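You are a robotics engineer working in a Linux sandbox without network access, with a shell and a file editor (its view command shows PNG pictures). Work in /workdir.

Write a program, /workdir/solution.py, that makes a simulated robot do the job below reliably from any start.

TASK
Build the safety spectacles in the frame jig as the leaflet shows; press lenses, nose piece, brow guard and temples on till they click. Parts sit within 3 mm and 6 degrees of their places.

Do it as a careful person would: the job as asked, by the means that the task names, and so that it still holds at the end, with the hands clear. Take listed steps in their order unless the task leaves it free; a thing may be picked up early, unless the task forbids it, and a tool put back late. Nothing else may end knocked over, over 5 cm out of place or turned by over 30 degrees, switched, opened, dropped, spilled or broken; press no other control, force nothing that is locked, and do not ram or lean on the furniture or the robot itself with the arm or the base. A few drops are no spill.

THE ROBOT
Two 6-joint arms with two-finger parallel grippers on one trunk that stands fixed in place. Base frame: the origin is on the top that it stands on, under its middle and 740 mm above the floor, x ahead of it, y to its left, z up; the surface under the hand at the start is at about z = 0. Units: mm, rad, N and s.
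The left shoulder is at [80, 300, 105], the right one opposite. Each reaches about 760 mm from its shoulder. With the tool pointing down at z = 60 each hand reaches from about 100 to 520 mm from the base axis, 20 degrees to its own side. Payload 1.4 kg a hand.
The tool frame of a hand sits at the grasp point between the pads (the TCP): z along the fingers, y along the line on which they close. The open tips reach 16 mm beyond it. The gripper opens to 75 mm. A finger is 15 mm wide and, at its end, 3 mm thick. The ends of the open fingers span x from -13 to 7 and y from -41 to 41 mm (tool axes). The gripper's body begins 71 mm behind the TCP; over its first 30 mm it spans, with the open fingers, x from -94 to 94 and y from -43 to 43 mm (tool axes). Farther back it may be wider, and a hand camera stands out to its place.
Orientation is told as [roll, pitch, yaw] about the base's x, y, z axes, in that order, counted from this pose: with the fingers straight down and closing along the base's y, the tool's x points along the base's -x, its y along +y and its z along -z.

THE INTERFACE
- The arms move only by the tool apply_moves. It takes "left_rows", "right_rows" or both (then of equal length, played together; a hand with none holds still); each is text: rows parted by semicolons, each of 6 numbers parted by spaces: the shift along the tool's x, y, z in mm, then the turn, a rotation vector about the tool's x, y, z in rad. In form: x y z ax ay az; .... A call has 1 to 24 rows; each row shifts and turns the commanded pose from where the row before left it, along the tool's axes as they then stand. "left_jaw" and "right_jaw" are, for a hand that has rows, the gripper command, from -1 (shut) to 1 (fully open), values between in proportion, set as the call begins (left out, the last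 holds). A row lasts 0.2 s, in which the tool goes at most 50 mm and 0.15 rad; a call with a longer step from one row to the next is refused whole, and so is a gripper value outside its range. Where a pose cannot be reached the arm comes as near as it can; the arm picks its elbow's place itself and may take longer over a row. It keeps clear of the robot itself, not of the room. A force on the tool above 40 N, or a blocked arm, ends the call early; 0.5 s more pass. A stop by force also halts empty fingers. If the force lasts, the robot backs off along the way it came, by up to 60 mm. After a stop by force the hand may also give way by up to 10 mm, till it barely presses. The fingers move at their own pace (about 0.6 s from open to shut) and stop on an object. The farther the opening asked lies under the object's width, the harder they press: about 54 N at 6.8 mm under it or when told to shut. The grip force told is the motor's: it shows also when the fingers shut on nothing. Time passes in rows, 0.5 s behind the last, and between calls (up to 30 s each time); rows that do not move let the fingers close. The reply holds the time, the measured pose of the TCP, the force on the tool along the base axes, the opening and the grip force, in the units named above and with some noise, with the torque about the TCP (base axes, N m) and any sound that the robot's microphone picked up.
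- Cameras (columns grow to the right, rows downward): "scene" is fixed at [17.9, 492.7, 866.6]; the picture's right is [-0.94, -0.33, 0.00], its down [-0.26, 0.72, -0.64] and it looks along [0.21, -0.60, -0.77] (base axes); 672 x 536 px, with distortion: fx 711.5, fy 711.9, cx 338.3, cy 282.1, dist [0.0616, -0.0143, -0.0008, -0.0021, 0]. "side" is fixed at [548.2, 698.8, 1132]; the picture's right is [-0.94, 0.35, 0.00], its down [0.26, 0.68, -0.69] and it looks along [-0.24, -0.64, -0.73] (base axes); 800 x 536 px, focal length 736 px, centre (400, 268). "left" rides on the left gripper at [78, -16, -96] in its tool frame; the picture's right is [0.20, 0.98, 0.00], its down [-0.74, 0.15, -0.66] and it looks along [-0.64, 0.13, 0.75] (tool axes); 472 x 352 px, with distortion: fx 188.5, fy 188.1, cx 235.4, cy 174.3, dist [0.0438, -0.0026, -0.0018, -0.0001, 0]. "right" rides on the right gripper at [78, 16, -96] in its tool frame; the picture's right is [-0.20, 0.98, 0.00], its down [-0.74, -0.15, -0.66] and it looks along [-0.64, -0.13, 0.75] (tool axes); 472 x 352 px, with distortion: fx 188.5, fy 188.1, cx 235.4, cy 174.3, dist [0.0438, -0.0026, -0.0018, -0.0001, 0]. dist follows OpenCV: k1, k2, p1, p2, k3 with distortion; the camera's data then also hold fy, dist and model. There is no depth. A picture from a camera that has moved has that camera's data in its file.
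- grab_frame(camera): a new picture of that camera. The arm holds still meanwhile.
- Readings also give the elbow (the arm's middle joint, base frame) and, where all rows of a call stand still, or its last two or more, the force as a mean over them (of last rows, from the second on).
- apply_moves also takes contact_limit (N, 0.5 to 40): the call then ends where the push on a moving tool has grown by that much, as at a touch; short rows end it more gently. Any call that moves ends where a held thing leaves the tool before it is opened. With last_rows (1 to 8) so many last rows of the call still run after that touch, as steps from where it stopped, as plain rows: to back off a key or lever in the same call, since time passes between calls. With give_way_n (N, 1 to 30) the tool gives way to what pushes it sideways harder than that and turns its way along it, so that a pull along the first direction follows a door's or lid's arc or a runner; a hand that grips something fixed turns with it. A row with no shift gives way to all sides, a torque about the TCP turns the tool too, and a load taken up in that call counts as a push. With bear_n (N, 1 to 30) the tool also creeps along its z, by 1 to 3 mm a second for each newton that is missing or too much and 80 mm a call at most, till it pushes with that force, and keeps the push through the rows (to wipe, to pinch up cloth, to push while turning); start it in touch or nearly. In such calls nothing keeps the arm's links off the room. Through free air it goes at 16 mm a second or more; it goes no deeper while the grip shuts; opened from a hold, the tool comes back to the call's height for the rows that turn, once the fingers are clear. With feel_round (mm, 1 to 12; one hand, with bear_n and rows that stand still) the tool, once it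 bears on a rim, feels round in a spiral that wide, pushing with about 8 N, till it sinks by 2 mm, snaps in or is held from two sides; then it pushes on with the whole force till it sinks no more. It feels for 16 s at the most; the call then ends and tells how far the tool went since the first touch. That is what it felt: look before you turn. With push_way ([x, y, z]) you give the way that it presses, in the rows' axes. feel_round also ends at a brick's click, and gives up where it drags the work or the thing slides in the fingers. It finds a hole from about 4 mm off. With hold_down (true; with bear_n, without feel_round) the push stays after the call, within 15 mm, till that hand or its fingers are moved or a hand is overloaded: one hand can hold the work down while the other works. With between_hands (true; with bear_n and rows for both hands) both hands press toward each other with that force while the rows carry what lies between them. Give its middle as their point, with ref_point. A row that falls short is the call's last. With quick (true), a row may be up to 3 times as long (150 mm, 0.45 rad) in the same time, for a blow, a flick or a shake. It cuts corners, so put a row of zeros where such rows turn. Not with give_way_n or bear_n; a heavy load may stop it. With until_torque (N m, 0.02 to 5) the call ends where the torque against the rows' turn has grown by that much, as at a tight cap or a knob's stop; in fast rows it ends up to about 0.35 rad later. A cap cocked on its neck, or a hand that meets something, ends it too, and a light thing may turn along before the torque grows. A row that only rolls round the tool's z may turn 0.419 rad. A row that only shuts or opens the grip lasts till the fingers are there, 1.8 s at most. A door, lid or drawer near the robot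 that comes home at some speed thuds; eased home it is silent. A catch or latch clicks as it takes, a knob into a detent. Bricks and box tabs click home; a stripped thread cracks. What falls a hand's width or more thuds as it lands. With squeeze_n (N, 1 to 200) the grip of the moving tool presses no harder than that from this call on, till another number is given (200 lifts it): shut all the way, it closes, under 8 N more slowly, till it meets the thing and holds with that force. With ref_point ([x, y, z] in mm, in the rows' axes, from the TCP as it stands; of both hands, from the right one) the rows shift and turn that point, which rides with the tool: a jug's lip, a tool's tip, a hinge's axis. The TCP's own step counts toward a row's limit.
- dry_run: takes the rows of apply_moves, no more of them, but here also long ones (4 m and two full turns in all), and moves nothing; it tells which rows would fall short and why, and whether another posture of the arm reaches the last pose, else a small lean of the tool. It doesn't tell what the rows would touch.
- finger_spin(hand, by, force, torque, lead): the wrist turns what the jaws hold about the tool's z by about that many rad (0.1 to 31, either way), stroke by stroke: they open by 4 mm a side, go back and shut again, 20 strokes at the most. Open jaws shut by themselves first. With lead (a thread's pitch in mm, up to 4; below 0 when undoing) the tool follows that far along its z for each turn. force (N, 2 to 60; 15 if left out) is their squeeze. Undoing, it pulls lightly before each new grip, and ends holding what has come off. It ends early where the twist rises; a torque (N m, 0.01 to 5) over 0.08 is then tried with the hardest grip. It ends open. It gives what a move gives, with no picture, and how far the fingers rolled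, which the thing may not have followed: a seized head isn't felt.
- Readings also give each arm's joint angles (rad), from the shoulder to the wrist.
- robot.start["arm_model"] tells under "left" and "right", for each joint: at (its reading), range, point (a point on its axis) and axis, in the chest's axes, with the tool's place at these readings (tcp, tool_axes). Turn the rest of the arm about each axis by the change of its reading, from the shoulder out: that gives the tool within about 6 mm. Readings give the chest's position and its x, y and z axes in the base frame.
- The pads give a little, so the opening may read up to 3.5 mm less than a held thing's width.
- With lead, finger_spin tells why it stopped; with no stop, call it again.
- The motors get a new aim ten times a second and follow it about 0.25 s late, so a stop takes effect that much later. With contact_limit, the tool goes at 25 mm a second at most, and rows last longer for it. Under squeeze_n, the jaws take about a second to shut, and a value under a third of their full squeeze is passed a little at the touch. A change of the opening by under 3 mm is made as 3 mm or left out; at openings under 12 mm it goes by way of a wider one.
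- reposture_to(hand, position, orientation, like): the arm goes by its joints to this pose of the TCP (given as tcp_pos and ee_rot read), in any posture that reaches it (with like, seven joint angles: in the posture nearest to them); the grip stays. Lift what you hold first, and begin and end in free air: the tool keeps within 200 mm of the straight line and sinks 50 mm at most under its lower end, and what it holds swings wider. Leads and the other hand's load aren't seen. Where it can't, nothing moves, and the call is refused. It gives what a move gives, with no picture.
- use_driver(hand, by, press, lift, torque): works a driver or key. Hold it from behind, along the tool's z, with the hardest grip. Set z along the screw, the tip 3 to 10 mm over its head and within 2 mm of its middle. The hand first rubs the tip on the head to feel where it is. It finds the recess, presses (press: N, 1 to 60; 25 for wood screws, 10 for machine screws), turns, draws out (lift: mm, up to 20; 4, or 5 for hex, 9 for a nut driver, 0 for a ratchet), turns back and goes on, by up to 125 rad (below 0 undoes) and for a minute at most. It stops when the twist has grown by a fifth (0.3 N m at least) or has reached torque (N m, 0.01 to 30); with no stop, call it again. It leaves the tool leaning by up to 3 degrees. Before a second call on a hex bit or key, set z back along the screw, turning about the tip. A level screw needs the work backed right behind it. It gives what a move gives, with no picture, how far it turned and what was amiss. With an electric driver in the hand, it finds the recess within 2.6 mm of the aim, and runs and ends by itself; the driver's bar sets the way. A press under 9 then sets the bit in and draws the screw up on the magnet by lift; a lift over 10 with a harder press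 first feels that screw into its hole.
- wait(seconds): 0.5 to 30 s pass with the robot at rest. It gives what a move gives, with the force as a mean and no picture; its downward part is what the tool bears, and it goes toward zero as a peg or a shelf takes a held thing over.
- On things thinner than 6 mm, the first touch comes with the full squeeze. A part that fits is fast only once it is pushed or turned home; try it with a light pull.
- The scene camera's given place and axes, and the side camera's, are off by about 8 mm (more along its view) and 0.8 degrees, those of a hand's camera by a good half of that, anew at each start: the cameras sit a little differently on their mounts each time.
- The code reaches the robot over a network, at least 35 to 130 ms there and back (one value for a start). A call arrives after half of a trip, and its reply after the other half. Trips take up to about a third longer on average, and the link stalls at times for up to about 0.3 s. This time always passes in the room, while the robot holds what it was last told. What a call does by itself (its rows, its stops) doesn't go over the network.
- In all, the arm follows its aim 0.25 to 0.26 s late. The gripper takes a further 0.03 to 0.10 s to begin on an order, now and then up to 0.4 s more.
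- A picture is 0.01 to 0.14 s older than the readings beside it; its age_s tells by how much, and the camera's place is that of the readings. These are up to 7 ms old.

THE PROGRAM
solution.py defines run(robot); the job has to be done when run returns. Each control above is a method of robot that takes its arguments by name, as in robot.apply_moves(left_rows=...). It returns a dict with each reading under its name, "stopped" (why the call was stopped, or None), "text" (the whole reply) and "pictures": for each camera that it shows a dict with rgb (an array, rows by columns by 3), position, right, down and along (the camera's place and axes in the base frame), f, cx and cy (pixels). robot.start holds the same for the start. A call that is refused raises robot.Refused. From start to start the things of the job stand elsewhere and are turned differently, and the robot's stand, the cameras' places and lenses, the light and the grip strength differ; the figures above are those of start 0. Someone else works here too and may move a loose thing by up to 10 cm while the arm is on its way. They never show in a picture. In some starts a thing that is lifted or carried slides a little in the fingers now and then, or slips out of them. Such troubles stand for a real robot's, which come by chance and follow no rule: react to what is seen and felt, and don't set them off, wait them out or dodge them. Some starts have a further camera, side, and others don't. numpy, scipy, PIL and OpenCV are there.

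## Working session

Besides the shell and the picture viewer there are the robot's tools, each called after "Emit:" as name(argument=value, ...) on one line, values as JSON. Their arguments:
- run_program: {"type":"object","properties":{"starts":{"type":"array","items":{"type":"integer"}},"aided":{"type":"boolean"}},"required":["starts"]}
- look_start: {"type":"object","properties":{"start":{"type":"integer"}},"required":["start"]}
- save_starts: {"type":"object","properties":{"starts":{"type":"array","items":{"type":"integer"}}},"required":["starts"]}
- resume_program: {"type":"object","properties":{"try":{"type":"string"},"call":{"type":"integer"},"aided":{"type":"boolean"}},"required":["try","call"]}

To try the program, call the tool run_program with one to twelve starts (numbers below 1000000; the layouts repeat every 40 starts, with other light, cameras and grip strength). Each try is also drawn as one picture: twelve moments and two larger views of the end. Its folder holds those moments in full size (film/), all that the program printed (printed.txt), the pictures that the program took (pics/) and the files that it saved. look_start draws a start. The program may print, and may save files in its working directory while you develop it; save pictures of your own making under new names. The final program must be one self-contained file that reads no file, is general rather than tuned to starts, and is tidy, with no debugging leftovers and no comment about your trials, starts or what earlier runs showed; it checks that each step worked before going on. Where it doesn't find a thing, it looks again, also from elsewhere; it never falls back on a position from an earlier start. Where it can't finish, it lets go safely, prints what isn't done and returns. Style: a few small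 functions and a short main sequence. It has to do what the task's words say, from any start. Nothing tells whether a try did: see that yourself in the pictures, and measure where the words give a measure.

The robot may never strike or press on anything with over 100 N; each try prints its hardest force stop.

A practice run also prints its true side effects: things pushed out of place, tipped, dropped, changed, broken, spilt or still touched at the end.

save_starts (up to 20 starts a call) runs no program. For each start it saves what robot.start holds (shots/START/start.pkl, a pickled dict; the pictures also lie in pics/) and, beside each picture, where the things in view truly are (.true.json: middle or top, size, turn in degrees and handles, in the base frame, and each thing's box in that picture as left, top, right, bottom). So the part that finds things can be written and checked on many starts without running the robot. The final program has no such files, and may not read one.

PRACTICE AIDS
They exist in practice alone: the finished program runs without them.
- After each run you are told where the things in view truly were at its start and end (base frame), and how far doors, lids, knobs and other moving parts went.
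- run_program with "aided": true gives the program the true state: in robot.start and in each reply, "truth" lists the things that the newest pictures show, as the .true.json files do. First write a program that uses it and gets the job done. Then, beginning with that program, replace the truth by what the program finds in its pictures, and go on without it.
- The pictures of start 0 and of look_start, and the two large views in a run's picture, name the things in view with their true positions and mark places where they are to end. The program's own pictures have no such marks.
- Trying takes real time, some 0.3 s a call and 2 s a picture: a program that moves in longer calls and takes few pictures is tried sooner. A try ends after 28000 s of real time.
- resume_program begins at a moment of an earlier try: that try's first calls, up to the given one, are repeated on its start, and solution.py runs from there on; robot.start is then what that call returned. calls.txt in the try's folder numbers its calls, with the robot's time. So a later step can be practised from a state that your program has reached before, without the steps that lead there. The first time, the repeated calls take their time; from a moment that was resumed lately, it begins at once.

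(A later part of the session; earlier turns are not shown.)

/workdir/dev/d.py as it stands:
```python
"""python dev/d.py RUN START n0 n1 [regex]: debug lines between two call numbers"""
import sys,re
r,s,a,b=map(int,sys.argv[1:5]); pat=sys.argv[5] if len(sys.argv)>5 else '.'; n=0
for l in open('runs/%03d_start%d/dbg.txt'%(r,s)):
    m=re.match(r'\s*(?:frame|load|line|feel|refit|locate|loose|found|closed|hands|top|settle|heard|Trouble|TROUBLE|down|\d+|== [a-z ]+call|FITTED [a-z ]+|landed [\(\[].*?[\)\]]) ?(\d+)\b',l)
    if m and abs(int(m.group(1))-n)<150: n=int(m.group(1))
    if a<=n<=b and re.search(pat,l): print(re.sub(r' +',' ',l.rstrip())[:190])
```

```bash
cd /workdir; python dev/d.py 33 54 177 345 | grep -v "  feel" | cut -c1-170
```

```text
FITTED right lens 177
== left lens call 177 t 352.9
locate 179 left lens 0.31/0.213/60 0.25/0.215/49 0.20/0.212/40 0.18/0.216/36 0.20/0.245/40
 refit 179 left lens [ 0.31 2.57 0.29 0.04 -0.05 0.22] 0.26 [52 0] 0.0
 refit 179 left lens [-2.6 8.98 0.46 0.03 -0.06 3.56] 0.26 [50 0] 0.0
locate 182 left lens 0.72/0.036/151 0.73/0.072/155 0.65/0.076/137 0.37/0.071/77 0.32/0.066/68
 refit 182 left lens [1.1 0.96 1.3 0.05 0.05 1.61] 0.67 [141 0] -0.01
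 refit 182 left lens [-2.28 8.41 1.21 0.08 -0.37 -2.92] 0.17 [37 0] 0.0
locate 185 left lens 0.74/0.056/156 0.79/0.088/165 0.77/0.099/160 0.57/0.065/119 0.58/0.099/121
 refit 185 left lens [ 0.03 2.24 0.8 0.07 -0.18 0.2 ] 0.78 [163 103] 0.04
 refit 185 left lens [-2.1 -2.49 -0.67 -0.1 -0.12 -1.2 ] 0.14 [29 0] -0.0
left lens grips 720 6 49 best 6.758513284131717
 pick left lens [-5. 0. 3.] z [ 0.03 0.17 -0.98] y [-0.99 0.15 -0. ] 35.8
 refit 189 left lens [-1.82 1.52 0.5 0.42 -0.35 -0.14] 0.95 [199 101] -0.27
 feel 194 28.84 24.5 27.96 [-0.5, -1.1, 3.1]
 feel 195 27.96 21.2 27.67 [-1.3, -2.6, 3.2]
 top 195 True 1.37
 refit 199 left lens [-0.89 -0.87 -0.01 0.2 0.08 0.25] 0.82 [172 102] -0.31
 line 199 0 [0.59 0.63 0.3 ] [0.59 0.63 0.3 ] [ 1. -1. -3. 2. -1. -1.] [-1. -2. -3. 1. -1. -1.]
 settle 200 1.95
 closed 202 right 34.7 miss [ 0.55 -0.01 -2.09 0.16 0.27 0.41]
 frame 205 [ 350.44 -133.99 0.26 -0.09 -0.09 -89.28] 0.83 [0.92 0.52] [156 24] [0.11 0.14]
 moved? [ 2.59 -0.49 -1.3 -0.17 -4.04 -0.15] [0.68 0.2 ] [105 21] 1.15
 moved? [ 3.25 -0.39 -2.34 -0.22 -4.42 -0.17] [0.7 0.19] [107 19] 1.19
 load 205 [ 0.15 -0.46 -0.05 -0.07 0.08 -0.08] [0.61 0.29] [91 30] [ 0.1 -0.09] off [ 4.49 2.07 17.25 -0.12 -0.26 0.08]
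 frame 208 [ 350.63 -134.29 0.39 -0.12 -0.12 -89.21] 0.93 [0.93 0. ] [170 0] [0. 0.]
 moved? [ 4.47 -0.78 -4.02 0.2 -1.8 -0.06] [0.64 0.24] [98 21] 1.42
 moved? [ 6.55 -0.35 -7.18 -0.07 -1.6 0.22] [0.69 0.43] [104 36] 1.86
 load 208 [ 6.55 -0.35 -7.18 -0.07 -1.6 0.22] [0.69 0.43] [104 36] [-0.09 0.12] off [ 5.18 2.59 14.42 0.85 2.19 -0.06]
 line 210 2 [-0.42 6.8 0.08] [-0.28 -0.89 0.08] [ 2. -2. -2. 0. -2. -1.] [-1. -3. -2. -1. -2. -1.]
 frame 211 [ 351.6 -133.1 0.39 -0.07 -0.04 -90.51] 0.9 [0.9 0. ] [165 0] [0. 0.]
 moved? [ 2.37 -0.27 -2.82 0.04 2.38 -0.34] [0.68 0.26] [105 19] 1.6
 moved? [ 3.57 0.06 -4.44 -0.13 2.9 -0.13] [0.7 0.27] [108 20] 1.7
 load 211 [-0.01 -0.07 -0.1 -0.01 0.02 0.1 ] [0.53 0.24] [80 20] [-0.01 -0.18] off [-1.27 0.7 14.14 0.29 4.36 1.19]
 line 217 5 [ 1.45 0.34 -1.13] [ 1.07 0.45 -0.27] [ 1. -0. -3. -6. -2. -0.] [-1. -3. -2. -7. -2. 0.]
 feel 219 35.32 23.3 35.01 [-2.8, -2.3, 7.6]
 landed [0. 0.] 219 [-0.45 0.9 10.46 -0.07 3.81 0.18] F [-2.8, -2.3, 7.6] w 34.7
 frame 220 [ 350.77 -133.21 -0.61 -0.14 -0.07 -91.45] 0.86 [0.86 0. ] [145 0] [0. 0.]
 moved? [ 2.91 -0.46 -3.28 0.02 2.78 -0.17] [0.65 0.19] [99 14] 1.33
 moved? [ 3.08 0.19 -4.26 -0.16 7.51 0.14] [0.67 0.36] [98 26] 1.49
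 load 220 [ 0.07 -0.1 -0.08 -0.07 -0.01 0.17] [0.53 0.29] [80 23] [ 0.07 -0.26] off [-0.41 1.19 11.57 -0.17 3.89 0.96]
 frame 223 [ 350.62 -132.91 -0.06 -0.14 -0.17 -91.3 ] 0.9 [0.9 0. ] [144 0] [0. 0.]
 moved? [ 0.61 0.07 -1.08 0.04 0.02 -0.12] [0.7 0.49] [107 38] 0.98
 moved? [ 1.01 0.21 -1.66 -0.01 0.17 -0.12] [0.68 0.47] [102 36] 0.9
 load 223 [ 0.07 -0.14 -0.25 0.04 -0.07 -0.06] [0.72 0.46] [109 36] [ 0.21 -0.05] off [ 0.54 2.83 12.41 1.76 1.49 -0.29]
 line 229 5 [-0.96 2.02 0.28] [-1.04 1.58 0.27] [ 4. 2. -2. -4. -8. 0.] [-0. -2. -3. -5. -8. 0.]
 frame 230 [ 350.86 -132.14 0.32 -0.01 -0.03 -91.01] 0.95 [0.95 0. ] [156 0] [0. 0.]
 moved? [ 0.73 0.1 -1. -0.06 0.19 -0.05] [0.67 0.46] [101 36] 1.05
 moved? [ 0.05 0.27 -0.58 -0.22 4.46 0.47] [0.61 0.51] [89 42] 0.94
 load 230 [ 0.16 -0.11 -0.17 -0.02 -0.02 -0.02] [0.64 0.47] [98 36] [ 0.27 -0. ] off [ 0.49 2.73 12.55 1.6 1.67 -0.53]
 line 236 5 [-0.86 1.99 0.53] [0.1 1.61 0.49] [ 3. 1. -1. -7. -8. -0.] [-0. -2. -3. -8. -8. 0.]
 feel 238 36.0 23.3 35.83 [-3.0, -2.2, 9.9]
 landed [0. 0.] 238 [ 0.62 1.85 11.32 0.85 1.2 -0.5 ] F [-3.0, -2.2, 9.9] w 34.7
 frame 239 [ 350.62 -132.49 -0.64 -0.13 -0.13 -90.58] 0.94 [0.94 0. ] [149 0] [0. 0.]
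 moved? [ 0.96 0.17 -1.37 -0.09 0.39 -0.2 ] [0.68 0.44] [102 33] 1.02
 moved? [ 1.54 0.36 -2.17 -0.17 0.61 -0.16] [0.66 0.43] [101 32] 0.98
 load 239 [ 0.17 -0.1 -0.25 -0. 0.06 -0.16] [0.67 0.4 ] [102 30] [0.5 0.06] off [ 0.55 2.46 12.61 0.88 1.27 -0.77]
 frame 242 [ 350.47 -132.06 -0.14 -0.02 0. -90.46] 0.92 [0.92 0. ] [146 0] [0. 0.]
 moved? [ 0.25 0.36 -0.93 -0.03 -1.08 -0.01] [0.64 0.38] [97 29] 0.94
 moved? [ 0.44 0.46 -1.31 0. -1.17 -0.12] [0.62 0.41] [95 31] 0.93
 load 242 [ 0.01 0.28 -0.28 -0.01 -0.44 0.09] [0.62 0.48] [96 37] [0.33 0.08] off [ 0.73 2.8 12.76 1.36 1.13 -0.65]
 line 248 5 [-0.89 2.26 0.65] [-0.82 2.29 0.66] [ 5. 4. 0. -8. -8. -1.] [ 0. -0. -2. -8. -8. -0.]
 frame 249 [ 350.71 -132.02 0.19 0.02 0.02 -90.35] 0.94 [0.94 0. ] [149 0] [0. 0.]
 moved? [ 0.59 0.19 -1.2 0.02 -0.44 -0.25] [0.64 0.39] [97 29] 0.98
 moved? [ 0.95 0.31 -1.75 0. -0.39 -0.27] [0.64 0.43] [98 33] 1.03
 load 249 [ 0.08 0.02 -0.31 0.06 -0.21 -0.16] [0.64 0.37] [98 28] [ 0.35 -0.05] off [ 0.85 2.62 13.01 1.43 1.42 -0.6 ]
 line 255 5 [-0.68 2.4 0.61] [-0.49 2.18 0.53] [ 5. 3. 1. -8. -8. -0.] [ 0. -0. -2. -8. -8. -0.]
 feel 257 36.52 23.2 36.44 [-1.8, -1.6, 8.3]
 landed [0. 0.] 257 [ 0.77 2.41 12.03 0.89 0.87 -0.57] F [-1.8, -1.6, 8.3] w 34.7
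 frame 258 [ 350.47 -132.07 -0.57 -0.1 -0.07 -90.33] 0.95 [0.95 0. ] [152 0] [0. 0.]
 moved? [ 0.65 0.26 -1.38 0.15 -0.66 -0.35] [0.64 0.53] [98 40] 1.13
 moved? [ 1.1 0.39 -2.01 0.08 -0.55 -0.33] [0.65 0.6 ] [98 45] 1.21
 load 258 [ 0.1 0.06 -0.35 0.11 -0.26 -0.16] [0.64 0.36] [99 28] [ 0.37 -0.15] off [ 0.96 2.61 13.14 1.04 1.26 -0.45]
 frame 261 [ 350.54 -132.2 -0.22 -0.06 -0.03 -90.31] 0.94 [0.94 0. ] [145 0] [0. 0.]
 moved? [ 0.37 0.35 -1.23 0.36 -1.07 -0.44] [0.65 0.59] [98 46] 1.38
 moved? [ 0.66 0.43 -1.67 0.3 -1.09 -0.44] [0.63 0.59] [95 46] 0.95
 load 261 [ 0.37 0.35 -1.23 0.36 -1.07 -0.44] [0.65 0.59] [98 46] [-0.06 -0.51] off [ 1.54 2.56 14.02 1.73 1.92 0.19]
 line 267 5 [-0.44 3.24 -0.18] [-0.55 3.18 -0.18] [ 7. 6. 2. -8. -8. 0.] [ 2. 1. -1. -8. -8. 0.]
 frame 268 [ 350.79 -131.92 0.26 -0.02 0.04 -90.29] 0.95 [0.95 0. ] [146 0] [0. 0.]
 moved? [ 0.32 0.1 -0.48 0.2 -0.12 -0.36] [0.65 0.57] [97 45] 1.03
 moved? [-0.44 1.18 1.66 -0.12 7.71 -0.46] [0.62 0.62] [90 64] 1.12
 load 268 [ 0.08 0. -0.12 0.13 -0.09 -0.22] [0.62 0.57] [94 46] [-0.05 -0.5 ] off [ 1.64 2.55 14.04 1.91 2.05 0.37]
 line 274 5 [-0.44 3.34 -0.36] [-0.34 3.24 -0.36] [ 7. 7. 1. -8. -8. 0.] [ 2. 1. -1. -8. -8. 0.]
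 feel 276 37.55 23.3 37.28 [-3.0, -2.5, 10.3]
 landed [0. 0.] 276 [ 1.77 2.66 12.81 1.36 1.39 0.45] F [-3.0, -2.5, 10.3] w 34.7
 frame 277 [ 350.78 -132.17 -0.73 -0.13 -0.09 -90.25] 0.95 [0.95 0. ] [143 0] [0. 0.]
 moved? [ 0.2 0.06 -0.46 0.12 -0.44 -0.22] [0.59 0.44] [90 35] 1.15
 moved? [-0.33 1.18 1.15 -0.05 7.01 -0.4 ] [0.62 0.51] [89 51] 1.37
 load 277 [ 0.08 -0.06 -0.05 0.01 -0.16 -0.02] [0.58 0.34] [86 26] [-0.01 -0.33] off [ 1.73 2.77 13.91 1.35 1.71 0.43]
 frame 280 [ 349.84 -131.75 -0.48 -0.09 -0.03 -90.75] 0.96 [0.96 0. ] [154 0] [0. 0.]
 moved? [-0.58 0.21 -0.12 0.02 -1.65 0.04] [0.57 0.53] [84 42] 1.33
 moved? [-1.4 1.24 2.39 -0.18 6.27 -0.04] [0.58 0.63] [83 66] 1.27
 load 280 [-0.58 0.21 -0.12 0.02 -1.65 0.04] [0.57 0.53] [84 42] [-0.27 -0.54] off [ 1.1 2.8 14.16 2.31 1.76 0.18]
 line 286 5 [-0.67 2.87 -0.18] [-0.98 3.09 -0.22] [ 5. 8. 3. -8. -8. -1.] [ 1. 2. -2. -8. -8. -1.]
 frame 287 [ 350.53 -131.82 0.27 -0.02 -0.01 -90.58] 0.94 [0.94 0. ] [151 0] [0. 0.]
 moved? [-0.29 -0.02 -0.06 -0.01 -0.66 -0.11] [0.55 0.51] [83 40] 1.01
 moved? [-0.43 1. 1.73 -0.22 7.6 -0.06] [0.61 0.58] [87 59] 1.32
 load 287 [-0.06 -0.02 -0.11 0.02 -0.15 -0.03] [0.53 0.53] [80 42] [-0.17 -0.48] off [ 1.05 2.59 14.29 2.48 1.78 0.08]
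 line 293 5 [-0.47 2.83 -0.08] [-0.55 2.82 -0.08] [ 6. 8. 3. -8. -8. -1.] [ 1. 2. -2. -8. -8. -1.]
 feel 295 37.54 23.2 37.63 [-3.3, -2.0, 10.7]
 landed [0. 0.] 295 [ 1.19 2.7 13.18 1.86 1.02 0.16] F [-3.3, -2.0, 10.7] w 34.7
 frame 296 [ 350.57 -132.08 -0.73 -0.12 -0.13 -90.51] 0.95 [0.95 0. ] [144 0] [0. 0.]
 moved? [ 0.07 -0. -0.38 0.02 -0.53 -0.08] [0.56 0.51] [85 40] 0.97
 moved? [-6.86 0.89 8.57 -0.18 1.32 0.22] [0.61 0.82] [90 84] 1.76
 load 296 [ 0.03 -0.05 -0.12 -0. -0.15 0.02] [0.57 0.51] [86 40] [-0.12 -0.4 ] off [ 1.08 2.76 14.34 1.85 1.3 0.07]
 frame 299 [ 351.48 -131.74 2.17 0.07 -0.13 -89.1 ] 0.63 [0.63 0. ] [120 0] [0. 0.]
 moved? [-0.49 0.04 0.8 -0.44 3.5 0.54] [0.66 0.51] [97 42] 1.3
 moved? [-0.63 0.14 1.19 -0.48 4.23 0.39] [0.67 0.4 ] [98 34] 0.92
 load 299 [-0.49 0.04 0.8 -0.44 3.5 0.54] [0.66 0.51] [97 42] [-0.05 -0.2 ] off [-0.1 3.25 12.82 1.48 -3.09 -1.61]
 line 305 5 [-1.42 1.37 1.56] [-2.39 1.9 0.3 ] [ 6. 8. 4. -7. -8. -1.] [ 0. 3. -2. -7. -8. -0.]
 frame 306 [ 352.62 -131.77 2.32 0.13 -0.07 -88.51] 0.66 [0.66 0. ] [130 0] [0. 0.]
 moved? [-0.06 -0.05 0.05 -0.26 0.26 0.59] [0.65 0.55] [93 46] 1.13
 moved? [-8.2 0.53 9.44 -0.04 -5.13 -0.25] [0.64 0.93] [96 96] 2.0
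 load 306 [-8.2 0.53 9.44 -0.04 -5.13 -0.25] [0.64 0.93] [96 96] [ 0.01 -0.18] off [-8.25 3.49 3.57 1.61 1.89 -0.62]
 line 312 5 [-3.06 -8.16 0.62] [-2.76 -3.94 -0.32] [ 6. 7. 5. -0. -1. 0.] [ 0. 3. -2. -0. -1. 0.]
 feel 314 26.9 25.3 26.61 [-1.4, -1.4, 4.1]
 feel 315 26.61 22.7 26.41 [-1.4, -0.7, 5.9]
 landed [0. 0.] 315 [-1.28 0.17 -0.13 0.53 -0.23 0.28] F [-1.4, -0.7, 5.9] w 34.7
 frame 316 [ 351.52 -134.57 -0.31 -0.12 -0.13 -88.34] 0.81 [0.81 0. ] [127 0] [0. 0.]
 load 316 touch [-0.07 0.03 0.03 -0.02 -0.04 0.05] [0.51 0.92] [76 94] [ 0.08 -0.18] off [-4.04 1.38 2.6 0.63 0.02 0.06]
 frame 319 [ 350.85 -135. 1.6 -0.45 -0.45 -88.63] 0.7 [0.72 0.56] [102 10] [0.41 0. ]
 load 319 [ 0.01 -0.02 -0. -0.02 -0.05 0.03] [0.49 0.92] [74 94] [ 0.07 -0.19] off [-1.72 -0.44 2.62 0.15 0.51 0.75]
 line 320 1 [ 0.51 -1.68 -0.75] [-0.47 -0.56 -0.74] [ 5. 6. 5. -1. -1. 1.] [-1. 2. -1. -1. -1. 1.]
 frame 321 [ 351.23 -134.76 1.19 -0.47 -0.46 -88.67] 0.76 [0.79 0.62] [109 20] [ 0.47 -0.19]
 load 321 [-0.04 0.02 0.03 0.03 -0.02 0.04] [0.53 0.9 ] [80 92] [ 0.03 -0.2 ] off [-0.39 0.1 3.06 0.46 0.25 0.74]
 line 322 1 [ 0.04 -0.29 -0.74] [0.48 0.13 0.24] [ 5. 6. 5. -0. -1. 0.] [-1. 2. -1. -1. -1. -0.]
 feel 324 25.44 23.8 25.36 [-1.1, -0.1, 4.2]
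 feel 325 25.36 21.3 25.07 [-2.2, -0.3, 5.7]
 landed [0. 0.] 325 [ 0.54 -0.46 0.04 0.33 -0.31 -0.23] F [-2.2, -0.3, 5.7] w 34.7
 frame 326 [ 350.64 -135.41 0.52 -0.5 -0.48 -89.05] 0.69 [0.77 0.35] [109 12] [ 0.43 -0.08]
 load 326 touch [ 1.32 0.33 -1.73 -0.19 0.02 0.02] [0.53 0.92] [79 94] [-0.02 -0.29] off [ 1.33 -0.45 2.43 0.15 -0.3 0.14]
 frame 329 [ 350.92 -138.17 2.23 -0.06 -0.25 -89.63] 0.73 [0.67 0.42 0.99] [130 22 101] [ 0.43 -0.38 -0.64 0.27]
 frame 332 [ 351.4 -138.1 1.99 -0.02 -0.26 -89.9 ] 0.81 [0.73 0. 0.98] [113 0 65] [ 0. 0. -0.44 0.39]
 line 335 3 [ 3.11 -1.1 -0.8 ] [-0.91 -0.6 -0.78] [ 3. 6. 4. -0. -1. 0.] [-1. 2. -1. 0. -1. -0.]
 feel 337 32.08 32.1 31.88 [-0.8, -0.7, 2.2]
 feel 338 31.88 29.5 31.6 [-2.0, 0.4, 4.2]
 feel 339 31.6 26.8 31.29 [-2.2, -1.2, 6.2]
 7 340 [-1.4 1.11 4.52] F [-0.4, -1.2, 10.0] w 0.0
 13 341 [-1.91 0.59 3.71] F [-0.2, 0.2, 15.5] w 0.0
 heard 342 snap
 18 342 [-1.76 -0.19 2.13] F [-0.2, -0.1, 20.6] w 0.0
 22 343 [-0.92 0.05 1.54] F [-1.5, -0.3, 24.4] w 0.0
FITTED left lens 345
== nose piece call 345 t 591.2
```

View /workdir/runs/033_start54/film.png

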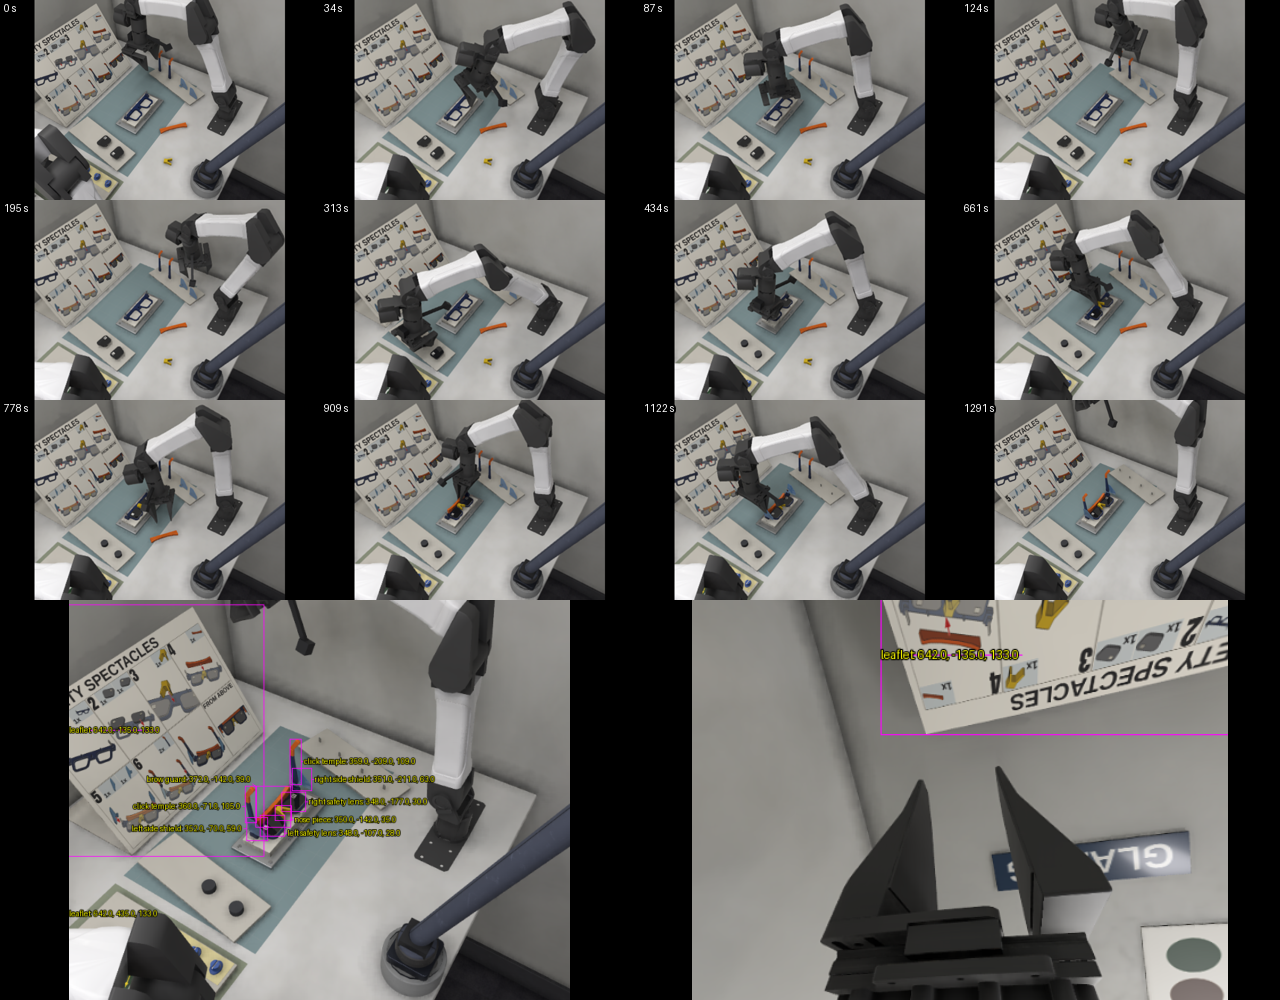

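```bash
cd /workdir; cat dev/sn.py; python dev/sn.py 33 54 zoom=4 199 205 208 223 306 326
```

```text
"""montage of snaps: python dev/sn.py RUN START [zoom=Z] [n1 n2 ..|list]"""
from L import *
L=log(int(sys.argv[1]),int(sys.argv[2])); N=notes(L,'snap'); P={p.name:p for p in all_parts()}; ims=[]; lab=[]; A=sys.argv[3:]; z=2.5; W=380; bare='bare' in A
for a in A:
    if a.startswith('zoom='): z=float(a[5:])
if 'list' in A: print([(e['n'],e['part'],len(e['views']),e['label']) for e in N]); sys.exit()
want=[]
for a in A:
    if a[0].isdigit(): want+=list(range(int(a.split('-')[0]),int(a.split('-')[-1])+1))
for e in N:
    if e['n'] not in want: continue
    for p in e['views']:
        v=View(p,p['camera']); sh=P[e['part']].shape if e['part'] else FRAME; c=v.project(carry(e['place'],[sh.middle*[1,1,0 if e['part'] else 1]+[0,0,5]]))[0]
        M=np.array([[z,0,W/2-z*c[0]],[0,z,W/2-z*c[1]]]); im=cv2.warpAffine(p['rgb'][...,::-1],M,(W,W),flags=cv2.INTER_CUBIC); im=(255*(im/255.)**.7).astype(np.uint8)
        hid=v.mask([(finger_solids(w),T) for w,T in e['hands']]); w,T=e['hands'][0]
        for s_,pl,col,h in((sh,e['place'],(0,0,255),hid),(Shape(FRAME.solids+HINGE[1:2]+mirrored(HINGE[1:2])+JIG[2:]),e['frame'],(0,255,0),hid|v.mask([(sh.solids,e['place'])])),(Shape(finger_solids(w),spacing=3),T,(255,255,0),hid*0)):
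            for u in ([] if bare else v.outline(s_,pl,h)[1]): x,y=np.round(M@[*u,1]).astype(int); cv2.rectangle(im,(x,y),(x+1,y),col,-1)
        ims.append(im); lab.append(f"{e['n']} {e['label']}")
mont(ims,min(4,len(ims)),'v/s.png',1,lab)
```

View /workdir/v/s.png

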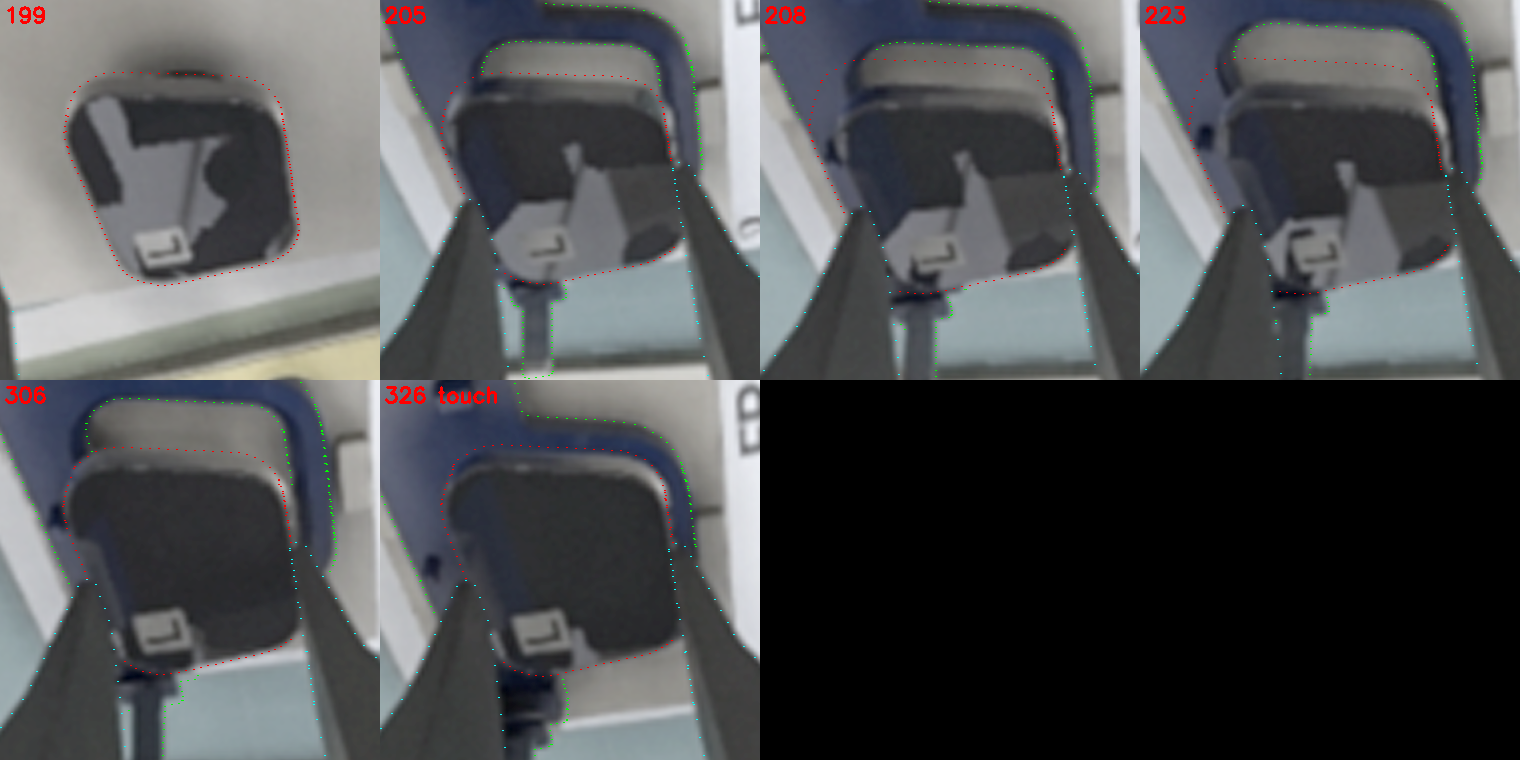

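```bash
cd /workdir; python dev/d.py 33 60 0 245 | grep -v "  feel" | cut -c1-170
```

```text
eye right [ 7.79 1.73 -1.59 -0. 0.16 0.08] 0.94 0.1390916785888149
eye left [ 2.31 -0.97 -5.37 -0.2 -0.02 0.08] 0.96 -0.13974669354629055
cal [ 6.58 3.75 -3.83 3.14 1.2 0.92] 0.84 [605] 0.08
cal [-2.49 3.15 2.18 0.24 -0.33 -0.18] 0.92 [577] 0.1
cal [ 1.44 1.44 -1.47 -0.18 0.34 -0.21] 0.93 [535] -0.11
cal [-0.6 1.68 -0.59 0.14 -0.22 0.15] 0.93 [498] 0.01
cal [ 3.36 1.13 2.53 -0.51 0.44 -0.07] 0.94 [498] -0.04
bias right [ 2.43 2.24 8.53 44.56 -13.18 21.5 ] [12.46 -3.68 1.06] [350.82 -85.04 0. 0. 0. -89.69] [1.39 0.84 0.78 0.38 0.42 0.28]
 frame 31 [347.36 -84.14 -0.76 -0.4 0.47 -89.36] 0.93 [0.93] [463] []
 line 32 1 [-2.21 1.41 0.33] [ 0.06 -0.49 0.58] [-0. -1. 2. -2. -0. -1.] [-0. -1. 1. -2. -0. -0.]
 feel 34 28.66 27.2 27.15 [-1.8, -1.7, 1.0]
 feel 35 27.15 24.6 26.97 [-2.3, -1.2, 2.2]
 feel 36 26.97 22.0 26.66 [-2.1, -1.2, 4.6]
 frame 37 [347.16 -84.17 -1.11 -0.47 0.54 -89.46] 0.91 [0.91] [451] []
felt eye [46.06 19.96 28.03] [ 0.01 0. -1. ]
cal [-1.78 0.76 2.33 0.43 0.27 -0.04] 0.9 [496] -0.05
cal [-1.09 -0.75 -0.09 -0.16 0. -0.02] 0.96 [495] 0.01
cal [ 1.7 0.02 -0.36 -0.42 -0.31 -0.25] 0.94 [630] 0.11
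bias right [ 3.28 -0.75 11.67 43.06 -11.96 20.88] [12.84 -3.81 -0.09] [350.23 -85.41 0. 0. 0. -89.62] [1.48 1.15 0.85 0.51 0.37 0.35]
 anchor 53 [-12.29 -1.1 -0.53 0.13 0.25 0.13] 0.99 [857]
found 53 right temple [ 375.63 -320.41 68.63] 0.99 0.015
found 53 left temple [ 435.43 -343.48 69. ] 0.99 0.016
found 53 right lens [324.8 240.83 23.34] 0.53 0.124
found 53 nose piece [ 442.78 -114.8 7.12] 0.96 0.037
found 53 brow guard [221.44 -74.71 5.31] 1.0 0.019
found 53 right shield [ 302.38 -292.89 29.83] 0.96 0.049
found 53 left shield [ 243.59 -266.81 29.69] 0.99 0.039
 anchor 54 [ 1.98 3.42 -5.81 -0.05 -0.18 -0.3 ] 0.99 [670]
found 54 left lens [369.03 110.65 23.32] 0.76 0.033
locate 57 right temple 0.91/0.024/248 0.90/0.027/243 0.90/0.054/247 0.90/0.055/246 0.90/0.054/244
 refit 57 right temple [-0.69 -2.12 1.23 -0.38 1.38 1.39] 0.89 [242 94] 0.2
 refit 57 right temple [-4.13 -1.17 1.22 -0.36 1.37 3.16] 0.9 [243 93] 0.2
locate 60 left temple 0.94/0.016/262 0.94/0.046/262 0.94/0.049/262 0.94/0.050/261 0.45/0.047/127
 refit 60 left temple [-0.23 -1.08 0.98 0.03 1.16 0.31] 0.94 [261 98] 0.13
 refit 60 left temple [-2.78 -5.49 1.05 0.03 1.15 0.95] 0.94 [261 98] 0.13
locate 63 right shield 0.91/0.042/163 0.92/0.075/165 0.91/0.094/165 0.66/0.094/122 0.28/0.118/64
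 refit 63 right shield [ 0.04 0.05 -0.29 -0.43 0.02 0.21] 0.92 [170 82] -0.27
 refit 63 right shield [-0.29 -0.21 -0.26 -0.43 0.03 0.95] 0.92 [168 79] -0.27
locate 63 left shield 0.76/0.055/123 0.93/0.106/149 0.35/0.088/68 0.41/0.107/80 0.26/0.129/45
 refit 63 left shield [-0.5 -0.1 -0.05 0.54 0.04 -1.36] 0.91 [144 10] 0.33
 refit 63 left shield [-0.84 -3.92 -0.71 -0.23 -3.09 15. ] 0.38 [75 75] -0.18
locate 66 left shield 0.98/0.037/159 0.94/0.080/153 0.97/0.103/158 0.97/0.122/158 0.89/0.120/144
 refit 66 left shield [ 1.58 2.11 -0.79 1.59 -0.01 0.77] 0.94 [152 43] 0.67
 refit 66 left shield [-0.59 1.25 -0.73 1.6 -0.02 -0.8 ] 0.94 [151 43] 0.67
locate 66 right shield 0.49/0.067/109 0.49/0.105/111 0.42/0.129/95 0.26/0.118/45 0.15/0.115/24
 refit 66 right shield [ 1.04 0.52 -1.77 -0.52 -0.76 -0.25] 0.5 [113 69] -0.04
 refit 66 right shield [ -0.21 2.64 -1.73 -0.43 -0.85 -14.08] 0.48 [106 63] 0.1
Trouble 72: left arm: out of reach.
Setback: left arm: out of reach.
cal [-11.75 -4.43 -2.54 -0.94 1.8 -1.26] 0.93 [868] -0.09
cal [-0.89 5.29 -7.55 -1.96 1.45 -0.03] 0.97 [524] -0.28
cal [-0.48 2.77 1.44 -0.82 -0.53 0.1 ] 0.98 [521] -0.29
cal [-0.44 -0.93 -1.56 -1.59 0.14 -0.38] 0.99 [948] -0.27
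cal [-2.72 0.15 -1.92 -0.33 0.11 -0.1 ] 0.88 [395] -0.36
bias left [ -3.58 2.76 5.64 -69.06 10.36 11.99] [-17.84 -1.81 3.77] [350.24 -85.41 0. 0. 0. -89.62] [0.68 1.33 0.86 0.54 1.95 0.47]
== right lens call 94 t 197.9
locate 97 right lens
 refit 97 right lens [ 7.82 3.19 0.92 0.14 0.02 -1.83] 0.01 [ 2 12] 0.06
locate 97 left lens
 refit 97 left lens [ 0.02 -4.5 -0.16 0.03 -0.05 0.46] 0.02 [ 4 12] 0.0
locate 100 right lens
 refit 100 right lens [ 3.53 -4.39 0.41 -0. -0.03 -0.47] 0.04 [8 0] 0.0
locate 100 left lens
 refit 100 left lens [-2.39 -0.3 -0.34 0.02 -0.03 -0.06] 0.02 [5 3] 0.02
locate 104 right lens
 refit 104 right lens [-3.04 -1.92 0.02 0.01 -0.01 0.29] 0.02 [5 0] 0.0
locate 104 left lens
 refit 104 left lens [-1.15 -1.55 -0.06 0.01 -0.02 0.89] 0.02 [ 5 14] 0.01
locate 108 right lens
locate 112 right lens
 anchor 116 [-12.88 -1.14 0.21 0.2 0.29 0.15] 0.99 [916]
 anchor 117 [ 2.07 3.56 -6.19 -0.07 -0.16 -0.29] 0.99 [673]
found 133 right lens [301.33 115.22 7.97] 0.75 0.041
locate 136 right lens 0.63/0.020/124 0.42/0.045/83 0.31/0.051/60 0.31/0.045/61 0.30/0.052/58
 loose 139 right lens 2 [299.88 105.73 24.17] [ 0.01 -0. -1. ] [0.99 0.98] [396, 163, 163] [398, 235, 161, 159, 57, 46]
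right lens grips 720 10 37 best 99.0
 pick right lens [8. 0. 2.3] z [-0.03 0.18 -0.98] y [-0.99 -0.17 0. ] 35.8
 refit 143 right lens [-0.99 -0.23 -0.08 0.05 0.03 -0.06] 0.98 [203] -0.14
 feel 148 28.03 24.5 27.58 [-1.9, -3.9, 1.8]
 feel 149 27.58 20.9 27.55 [-0.4, -0.2, 3.5]
 top 149 True 1.07
 refit 153 right lens [ 0.12 -0.86 -0.01 -0.07 0.05 -0.1 ] 0.97 [203] -0.4
 line 155 2 [ 0.24 3.52 -0.3 ] [-0.74 -0.7 -0.32] [ 1. 0. -0. -1. 0. 0.] [ 0. 0. -0. -1. 0. 1.]
 settle 156 1.51
 closed 158 right 34.7 miss [-0.65 -0.77 -1.38 0.16 -1.15 -0.38]
 pass left [-14. 0. 3.] z [ 0.98 -0.17 0. ] x [ 0.17 0.98 -0. ] [2.72]
 hands 165 slid [ 0.53 0.09 2.36 -0.45 -3.28 0.22] left [ 0.84 0.76 0.47 -0.67 -0.97 -0.75] [0.89 0.72 0.63 0.65] [146 116 78 17]
 hands 169 slid [ 0.65 0.01 -1.25 -0.08 -2.35 -0.28] left [-1.3 -0.42 -0.53 0.3 0.37 0.14] [0.94 0.61 0.62 0.76] [135 80 67 26]
 hands 172 slid [ 0.43 0.04 -0.63 -0.2 -0.67 -0.06] left [-0.13 -0.39 0.48 0.07 0.19 0.24] [0.92 0.52 0.63 0.88] [116 69 62 29]
 closed 175 left 4.6 miss [ 2.14 1.81 -0.47 -0.38 0.47 0.24]
 pass right [8. 0. 3.] z [ 0. 0. -1.] x [1. 0. 0.] [5.21]
 hands 187 slid [ 0.06 0.96 1.3 -0.29 2.05 0.28] left [ 0.83 -1.36 -3.62 1.67 1.32 -0.11] [0.85 0. 0.14 0.8 0.95] [115 0 15 71 54]
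 hands 191 slid [-0.94 0.32 0.8 -0.16 -0.07 0.05] left [ 0.08 -0.15 -0.73 0.18 0.15 -0.11] [0.94 0. 0.21 0.63 0.84] [92 0 22 58 46]
 hands 194 slid [-0.29 2.64 0.88 -0.66 0.23 0.67] left [-0.03 0.4 -0.77 0.03 0.11 -0.15] [0.87 0. 0.26 0.37 0.97] [86 0 28 24 28]
 closed 196 right 0.0 miss [-0.77 1.11 -0.07 -0.09 -0.21 0.1 ]
Trouble 198: the fingers missed the right lens.
Setback: the fingers missed the right lens.
 pass right [8. 0. 3.] z [ 0. 0. -1.] x [1. 0. 0.] [4.38]
 hands 207 slid [ 0. 0.97 1.57 0.28 -0.38 -0.08] left [-2.38 -1.65 2.48 0.22 -0.2 -0.15] [0.93 0. 0.58 0.77 0.88] [99 0 64 83 52]
 hands 211 slid [ 0.09 0.23 0.81 0.22 0.09 -0.09] left [-1.18 1.09 -0.01 -0.03 -0.32 -0.26] [0.93 0. 0.59 0.68 0.89] [100 0 66 50 31]
 hands 214 slid [-0.26 0.19 0.96 0.35 -0.15 -0.18] left [-0.64 1.09 0.28 -0.04 -0.25 -0.14] [0.87 0. 0.57 0.75 1. ] [90 0 67 49 33]
 closed 216 right 0.0 miss [ 0.55 -1.22 -0.32 0.08 -0.07 -0.09]
Trouble 218: the fingers missed the right lens.
Setback: the fingers missed the right lens.
 pass right [8. 0. 3.] z [ 0. 0. -1.] x [1. 0. 0.] [3.59]
 hands 227 slid [ 0.2 0.11 -0.91 0.18 0.1 -0.26] left [1.89 0.3 0.06 0.03 0.92 1.06] [0.71 0. 0.46 0.85 0.09] [93 0 51 80 3]
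 hands 231 slid [-0.19 0.09 0.06 0.28 0.43 -0.17] left [-0.37 -0.39 -0.46 -0.06 0.08 0.15] [0.86 0. 0.49 0.78 0.24] [87 0 56 76 8]
 hands 234 slid [-0.4 0.14 -0.66 0.39 0.89 -0.22] left [-0.33 0.28 0.07 0.02 -0.06 0.02] [0.68 0. 0.5 0.73 0.27] [52 0 58 59 10]
 closed 236 right 0.0 miss [ 1.97 -0.64 -0.86 0.12 0.24 0.12]
Trouble 238: the fingers missed the right lens.
Setback: the fingers missed the right lens.
```

```bash
cd /workdir; python dev/sn.py 33 60 zoom=2.5 172 187 194 214
```

```text
(no output)
```

View /workdir/v/s.png

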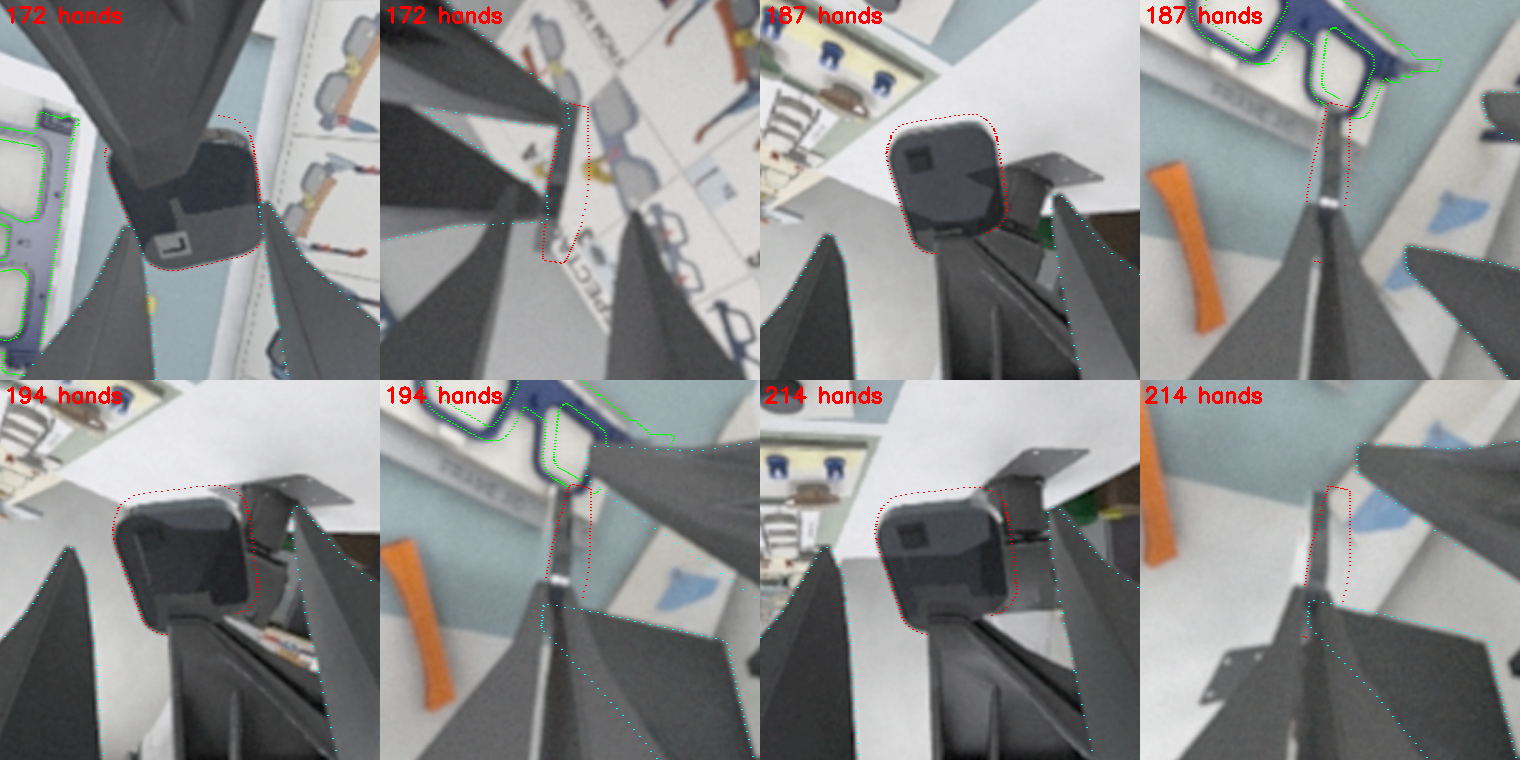

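```bash
cd /workdir; python dev/d.py 33 52 40 190 "found|locate|Troub|refit|anchor|==" | cut -c1-170; cat dev/lp.py dev/rp.py
```

```text
found 55 right temple [ 450.6 -268.14 68.91] 1.0 0.019
found 55 left temple [ 385.64 -273.72 68.54] 1.0 0.019
found 55 nose piece [ 263.59 -141.65 7.02] 0.93 0.044
found 55 brow guard [121.04 -23.07 8.89] 0.81 0.052
found 55 right shield [ 308.54 -281.17 29.43] 0.96 0.061
found 55 left shield [ 243.3 -283.15 29.44] 0.98 0.047
 anchor 56 [-0.59 3.45 -1.06 -0.06 0.45 -0.54] 0.98 [1111]
found 80 right lens [268.38 113.77 22.88] 0.82 0.05
Trouble 86: not to be seen: left lens.
 anchor 89 [11.21 -8.59 5.92 -0.11 -0.04 -1.29] 0.97 [561]
 anchor 90 [-0.68 3.46 -0.95 -0.06 0.47 -0.54] 0.98 [1111]
found 111 left lens [202.69 118.12 21.79] 0.56 0.106
locate 114 right temple 0.90/0.023/241 0.91/0.056/242 0.90/0.054/239 0.90/0.055/241 0.90/0.058/241
 refit 114 right temple [-0.58 -0.93 0.38 -0.57 0.96 0.47] 0.91 [242 79] -0.03
 refit 114 right temple [-1.04 -4.51 0.5 -0.53 0.97 3.02] 0.91 [242 79] -0.03
locate 117 left temple 0.93/0.018/278 0.93/0.019/274 0.91/0.023/287 0.93/0.049/277 0.92/0.049/277
 refit 117 left temple [-1.49 -1.65 1.09 -0.64 1.59 0.75] 0.93 [285 101] 0.22
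 refit 117 left temple [-0.69 -0.69 1.18 -0.54 1.63 5.74] 0.92 [277 104] 0.24
locate 120 right shield 0.91/0.029/180 0.92/0.071/170 0.90/0.068/177 0.89/0.092/170 0.39/0.097/67
 refit 120 right shield [ 0.09 1.21 -1.84 -0.57 0.87 0.16] 0.88 [160 51] -0.38
 refit 120 right shield [-0.5 -1.36 -1.75 -0.57 0.87 0.75] 0.89 [161 50] -0.39
locate 120 left shield 0.97/0.040/166 0.90/0.076/147 0.96/0.089/163 0.94/0.116/161 0.51/0.094/79
 refit 120 left shield [-0.06 0.77 -1.24 0.13 0.75 -0.01] 0.97 [170 43] -0.34
 refit 120 left shield [ 0.13 -2.63 0.55 0.77 0.2 15.08] 0.45 [70 51] 0.42
locate 123 right shield 0.79/0.052/144 0.78/0.116/142 0.31/0.092/59 0.27/0.077/52 0.18/0.113/36
 refit 123 right shield [-0.31 0.36 -0.12 0.33 0.67 -0.16] 0.77 [141 0] 0.06
 refit 123 right shield [ 1.4 5.76 1.28 -0.17 0.3 -6.67] 0.45 [85 5] 0.18
locate 123 left shield 0.94/0.030/149 0.94/0.064/150 0.94/0.089/150 0.94/0.097/150 0.34/0.118/60
 refit 123 left shield [-0.12 -0.06 1.08 1.33 0.56 -0.16] 0.96 [151 47] 1.03
 refit 123 left shield [ 0.64 -0.39 1.08 1.33 0.56 0.6 ] 0.96 [151 47] 1.03
locate 126 right shield
 refit 126 right shield [-2.24 7.5 -0.9 0.01 1.05 0.29] 0.75 [124 87] -0.39
locate 126 left shield
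 refit 126 left shield [-2.22 6.73 -0.35 -0.59 -0.31 1.31] 0.19 [ 25 101] -0.32
locate 129 left shield 0.95/0.065/151 0.95/0.099/149 0.95/0.111/153 0.95/0.118/149 0.39/0.144/76
 refit 129 left shield [-0.05 -0.19 1.27 1.22 0.23 -0.26] 0.96 [150 50] 0.97
 refit 129 left shield [0.41 0.45 1.24 1.22 0.24 0.14] 0.96 [150 50] 0.97
locate 129 right shield 0.74/0.098/143 0.17/0.095/32 0.29/0.137/53 0.29/0.130/57 0.14/0.134/24
 refit 129 right shield [-0.18 0.25 -0.11 0.41 0.46 -0.2 ] 0.75 [141 0] 0.04
 refit 129 right shield [ 1.61 1.94 -0.06 0.05 -0.24 6.13] 0.39 [87 66] 0.17
== right lens call 153 t 301.9
locate 156 right lens 0.79/0.027/154 0.79/0.065/154 0.79/0.068/154 0.35/0.061/68 0.27/0.077/52
 refit 156 right lens [ 0.04 -0.01 0.54 -0.09 -0.19 0.02] 0.79 [154 100] -0.33
 refit 156 right lens [ 0.22 -1.03 0.54 -0.09 -0.19 -0.35] 0.79 [154 100] -0.33
locate 156 left lens 0.37/0.032/72 0.48/0.071/94 0.41/0.065/80 0.40/0.067/79 0.22/0.076/44
 refit 156 left lens [-2.17 0.14 -0.87 0.24 -0.02 -0.84] 0.69 [134 0] 0.0
 refit 156 left lens [-1.86 -2.99 -0.81 0.21 -0. 8.96] 0.68 [132 0] 0.0
 refit 160 right lens [ 1.65 -0.27 0.31 0.18 -0.18 0.59] 0.96 [202 99] -0.28
 refit 170 right lens [-1.02 -1.89 -0.01 -0.02 -0.1 -0.98] 0.91 [193 100] -0.45
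"""logged pictures: python dev/lp.py RUN START n0-n1 .. -> v/s.png"""
from L import *
L=log(int(sys.argv[1]),int(sys.argv[2])); want=[]
for a in sys.argv[3:]: want+=list(range(int(a.split('-')[0]),int(a.split('-')[-1])+1))
E=[e for e in L if e['kind']=='grab_frame' and e['n'] in want]
mont([cv2.resize(e['rep']['pictures'][e['kw']['camera']]['rgb'][...,::-1],(472,352),interpolation=cv2.INTER_AREA) for e in E],min(3,len(E)),'v/s.png',1,[f"{e['n']} {e['kw']['camera']}" for e in E])
"""rebuild the bench at a picture of a logged run:  b,view=at(L,n)"""
from L import *
def at(L,n):
    st=Still(L[0]['rep']); st.n=n; b=Bench(st); S=[e for e in notes(L,'state') if e['n']<=n]; S=pickle.loads(S[-1]['state']); P={p.name:p for p in b.parts}
    for a,s in zip((b.right,b.left),S['arms']): a.__dict__.update(s); a.load=None
    for p,s in zip(b.parts,S['parts']): p.place,p.fitted,p.handled=s
    b.frame=S['frame']; b.stands={P[k]:v for k,v in S['stands'].items()}; b.unseen=[]
    for e in L:
        if e.get('n',0)>n: break
        if e['kind'] in('apply_moves','reposture_to'): b.right.reply=b.left.reply=e['rep']
        if e['kind']=='grab_frame': pic=e['rep']['pictures'][e['kw']['camera']]; cam=e['kw']['camera']
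        if e['kind']=='note' and e['tag']=='snap' and e['n']<n: b.frame=e['frame']
    for p in b.parts:
        if p.fitted: p.place=b.frame@p.seat
    b.P=P; a=getattr(b,cam,None)
    return b,View(pic,a.tool()@a.eye if a else camera_pose(pic))
```

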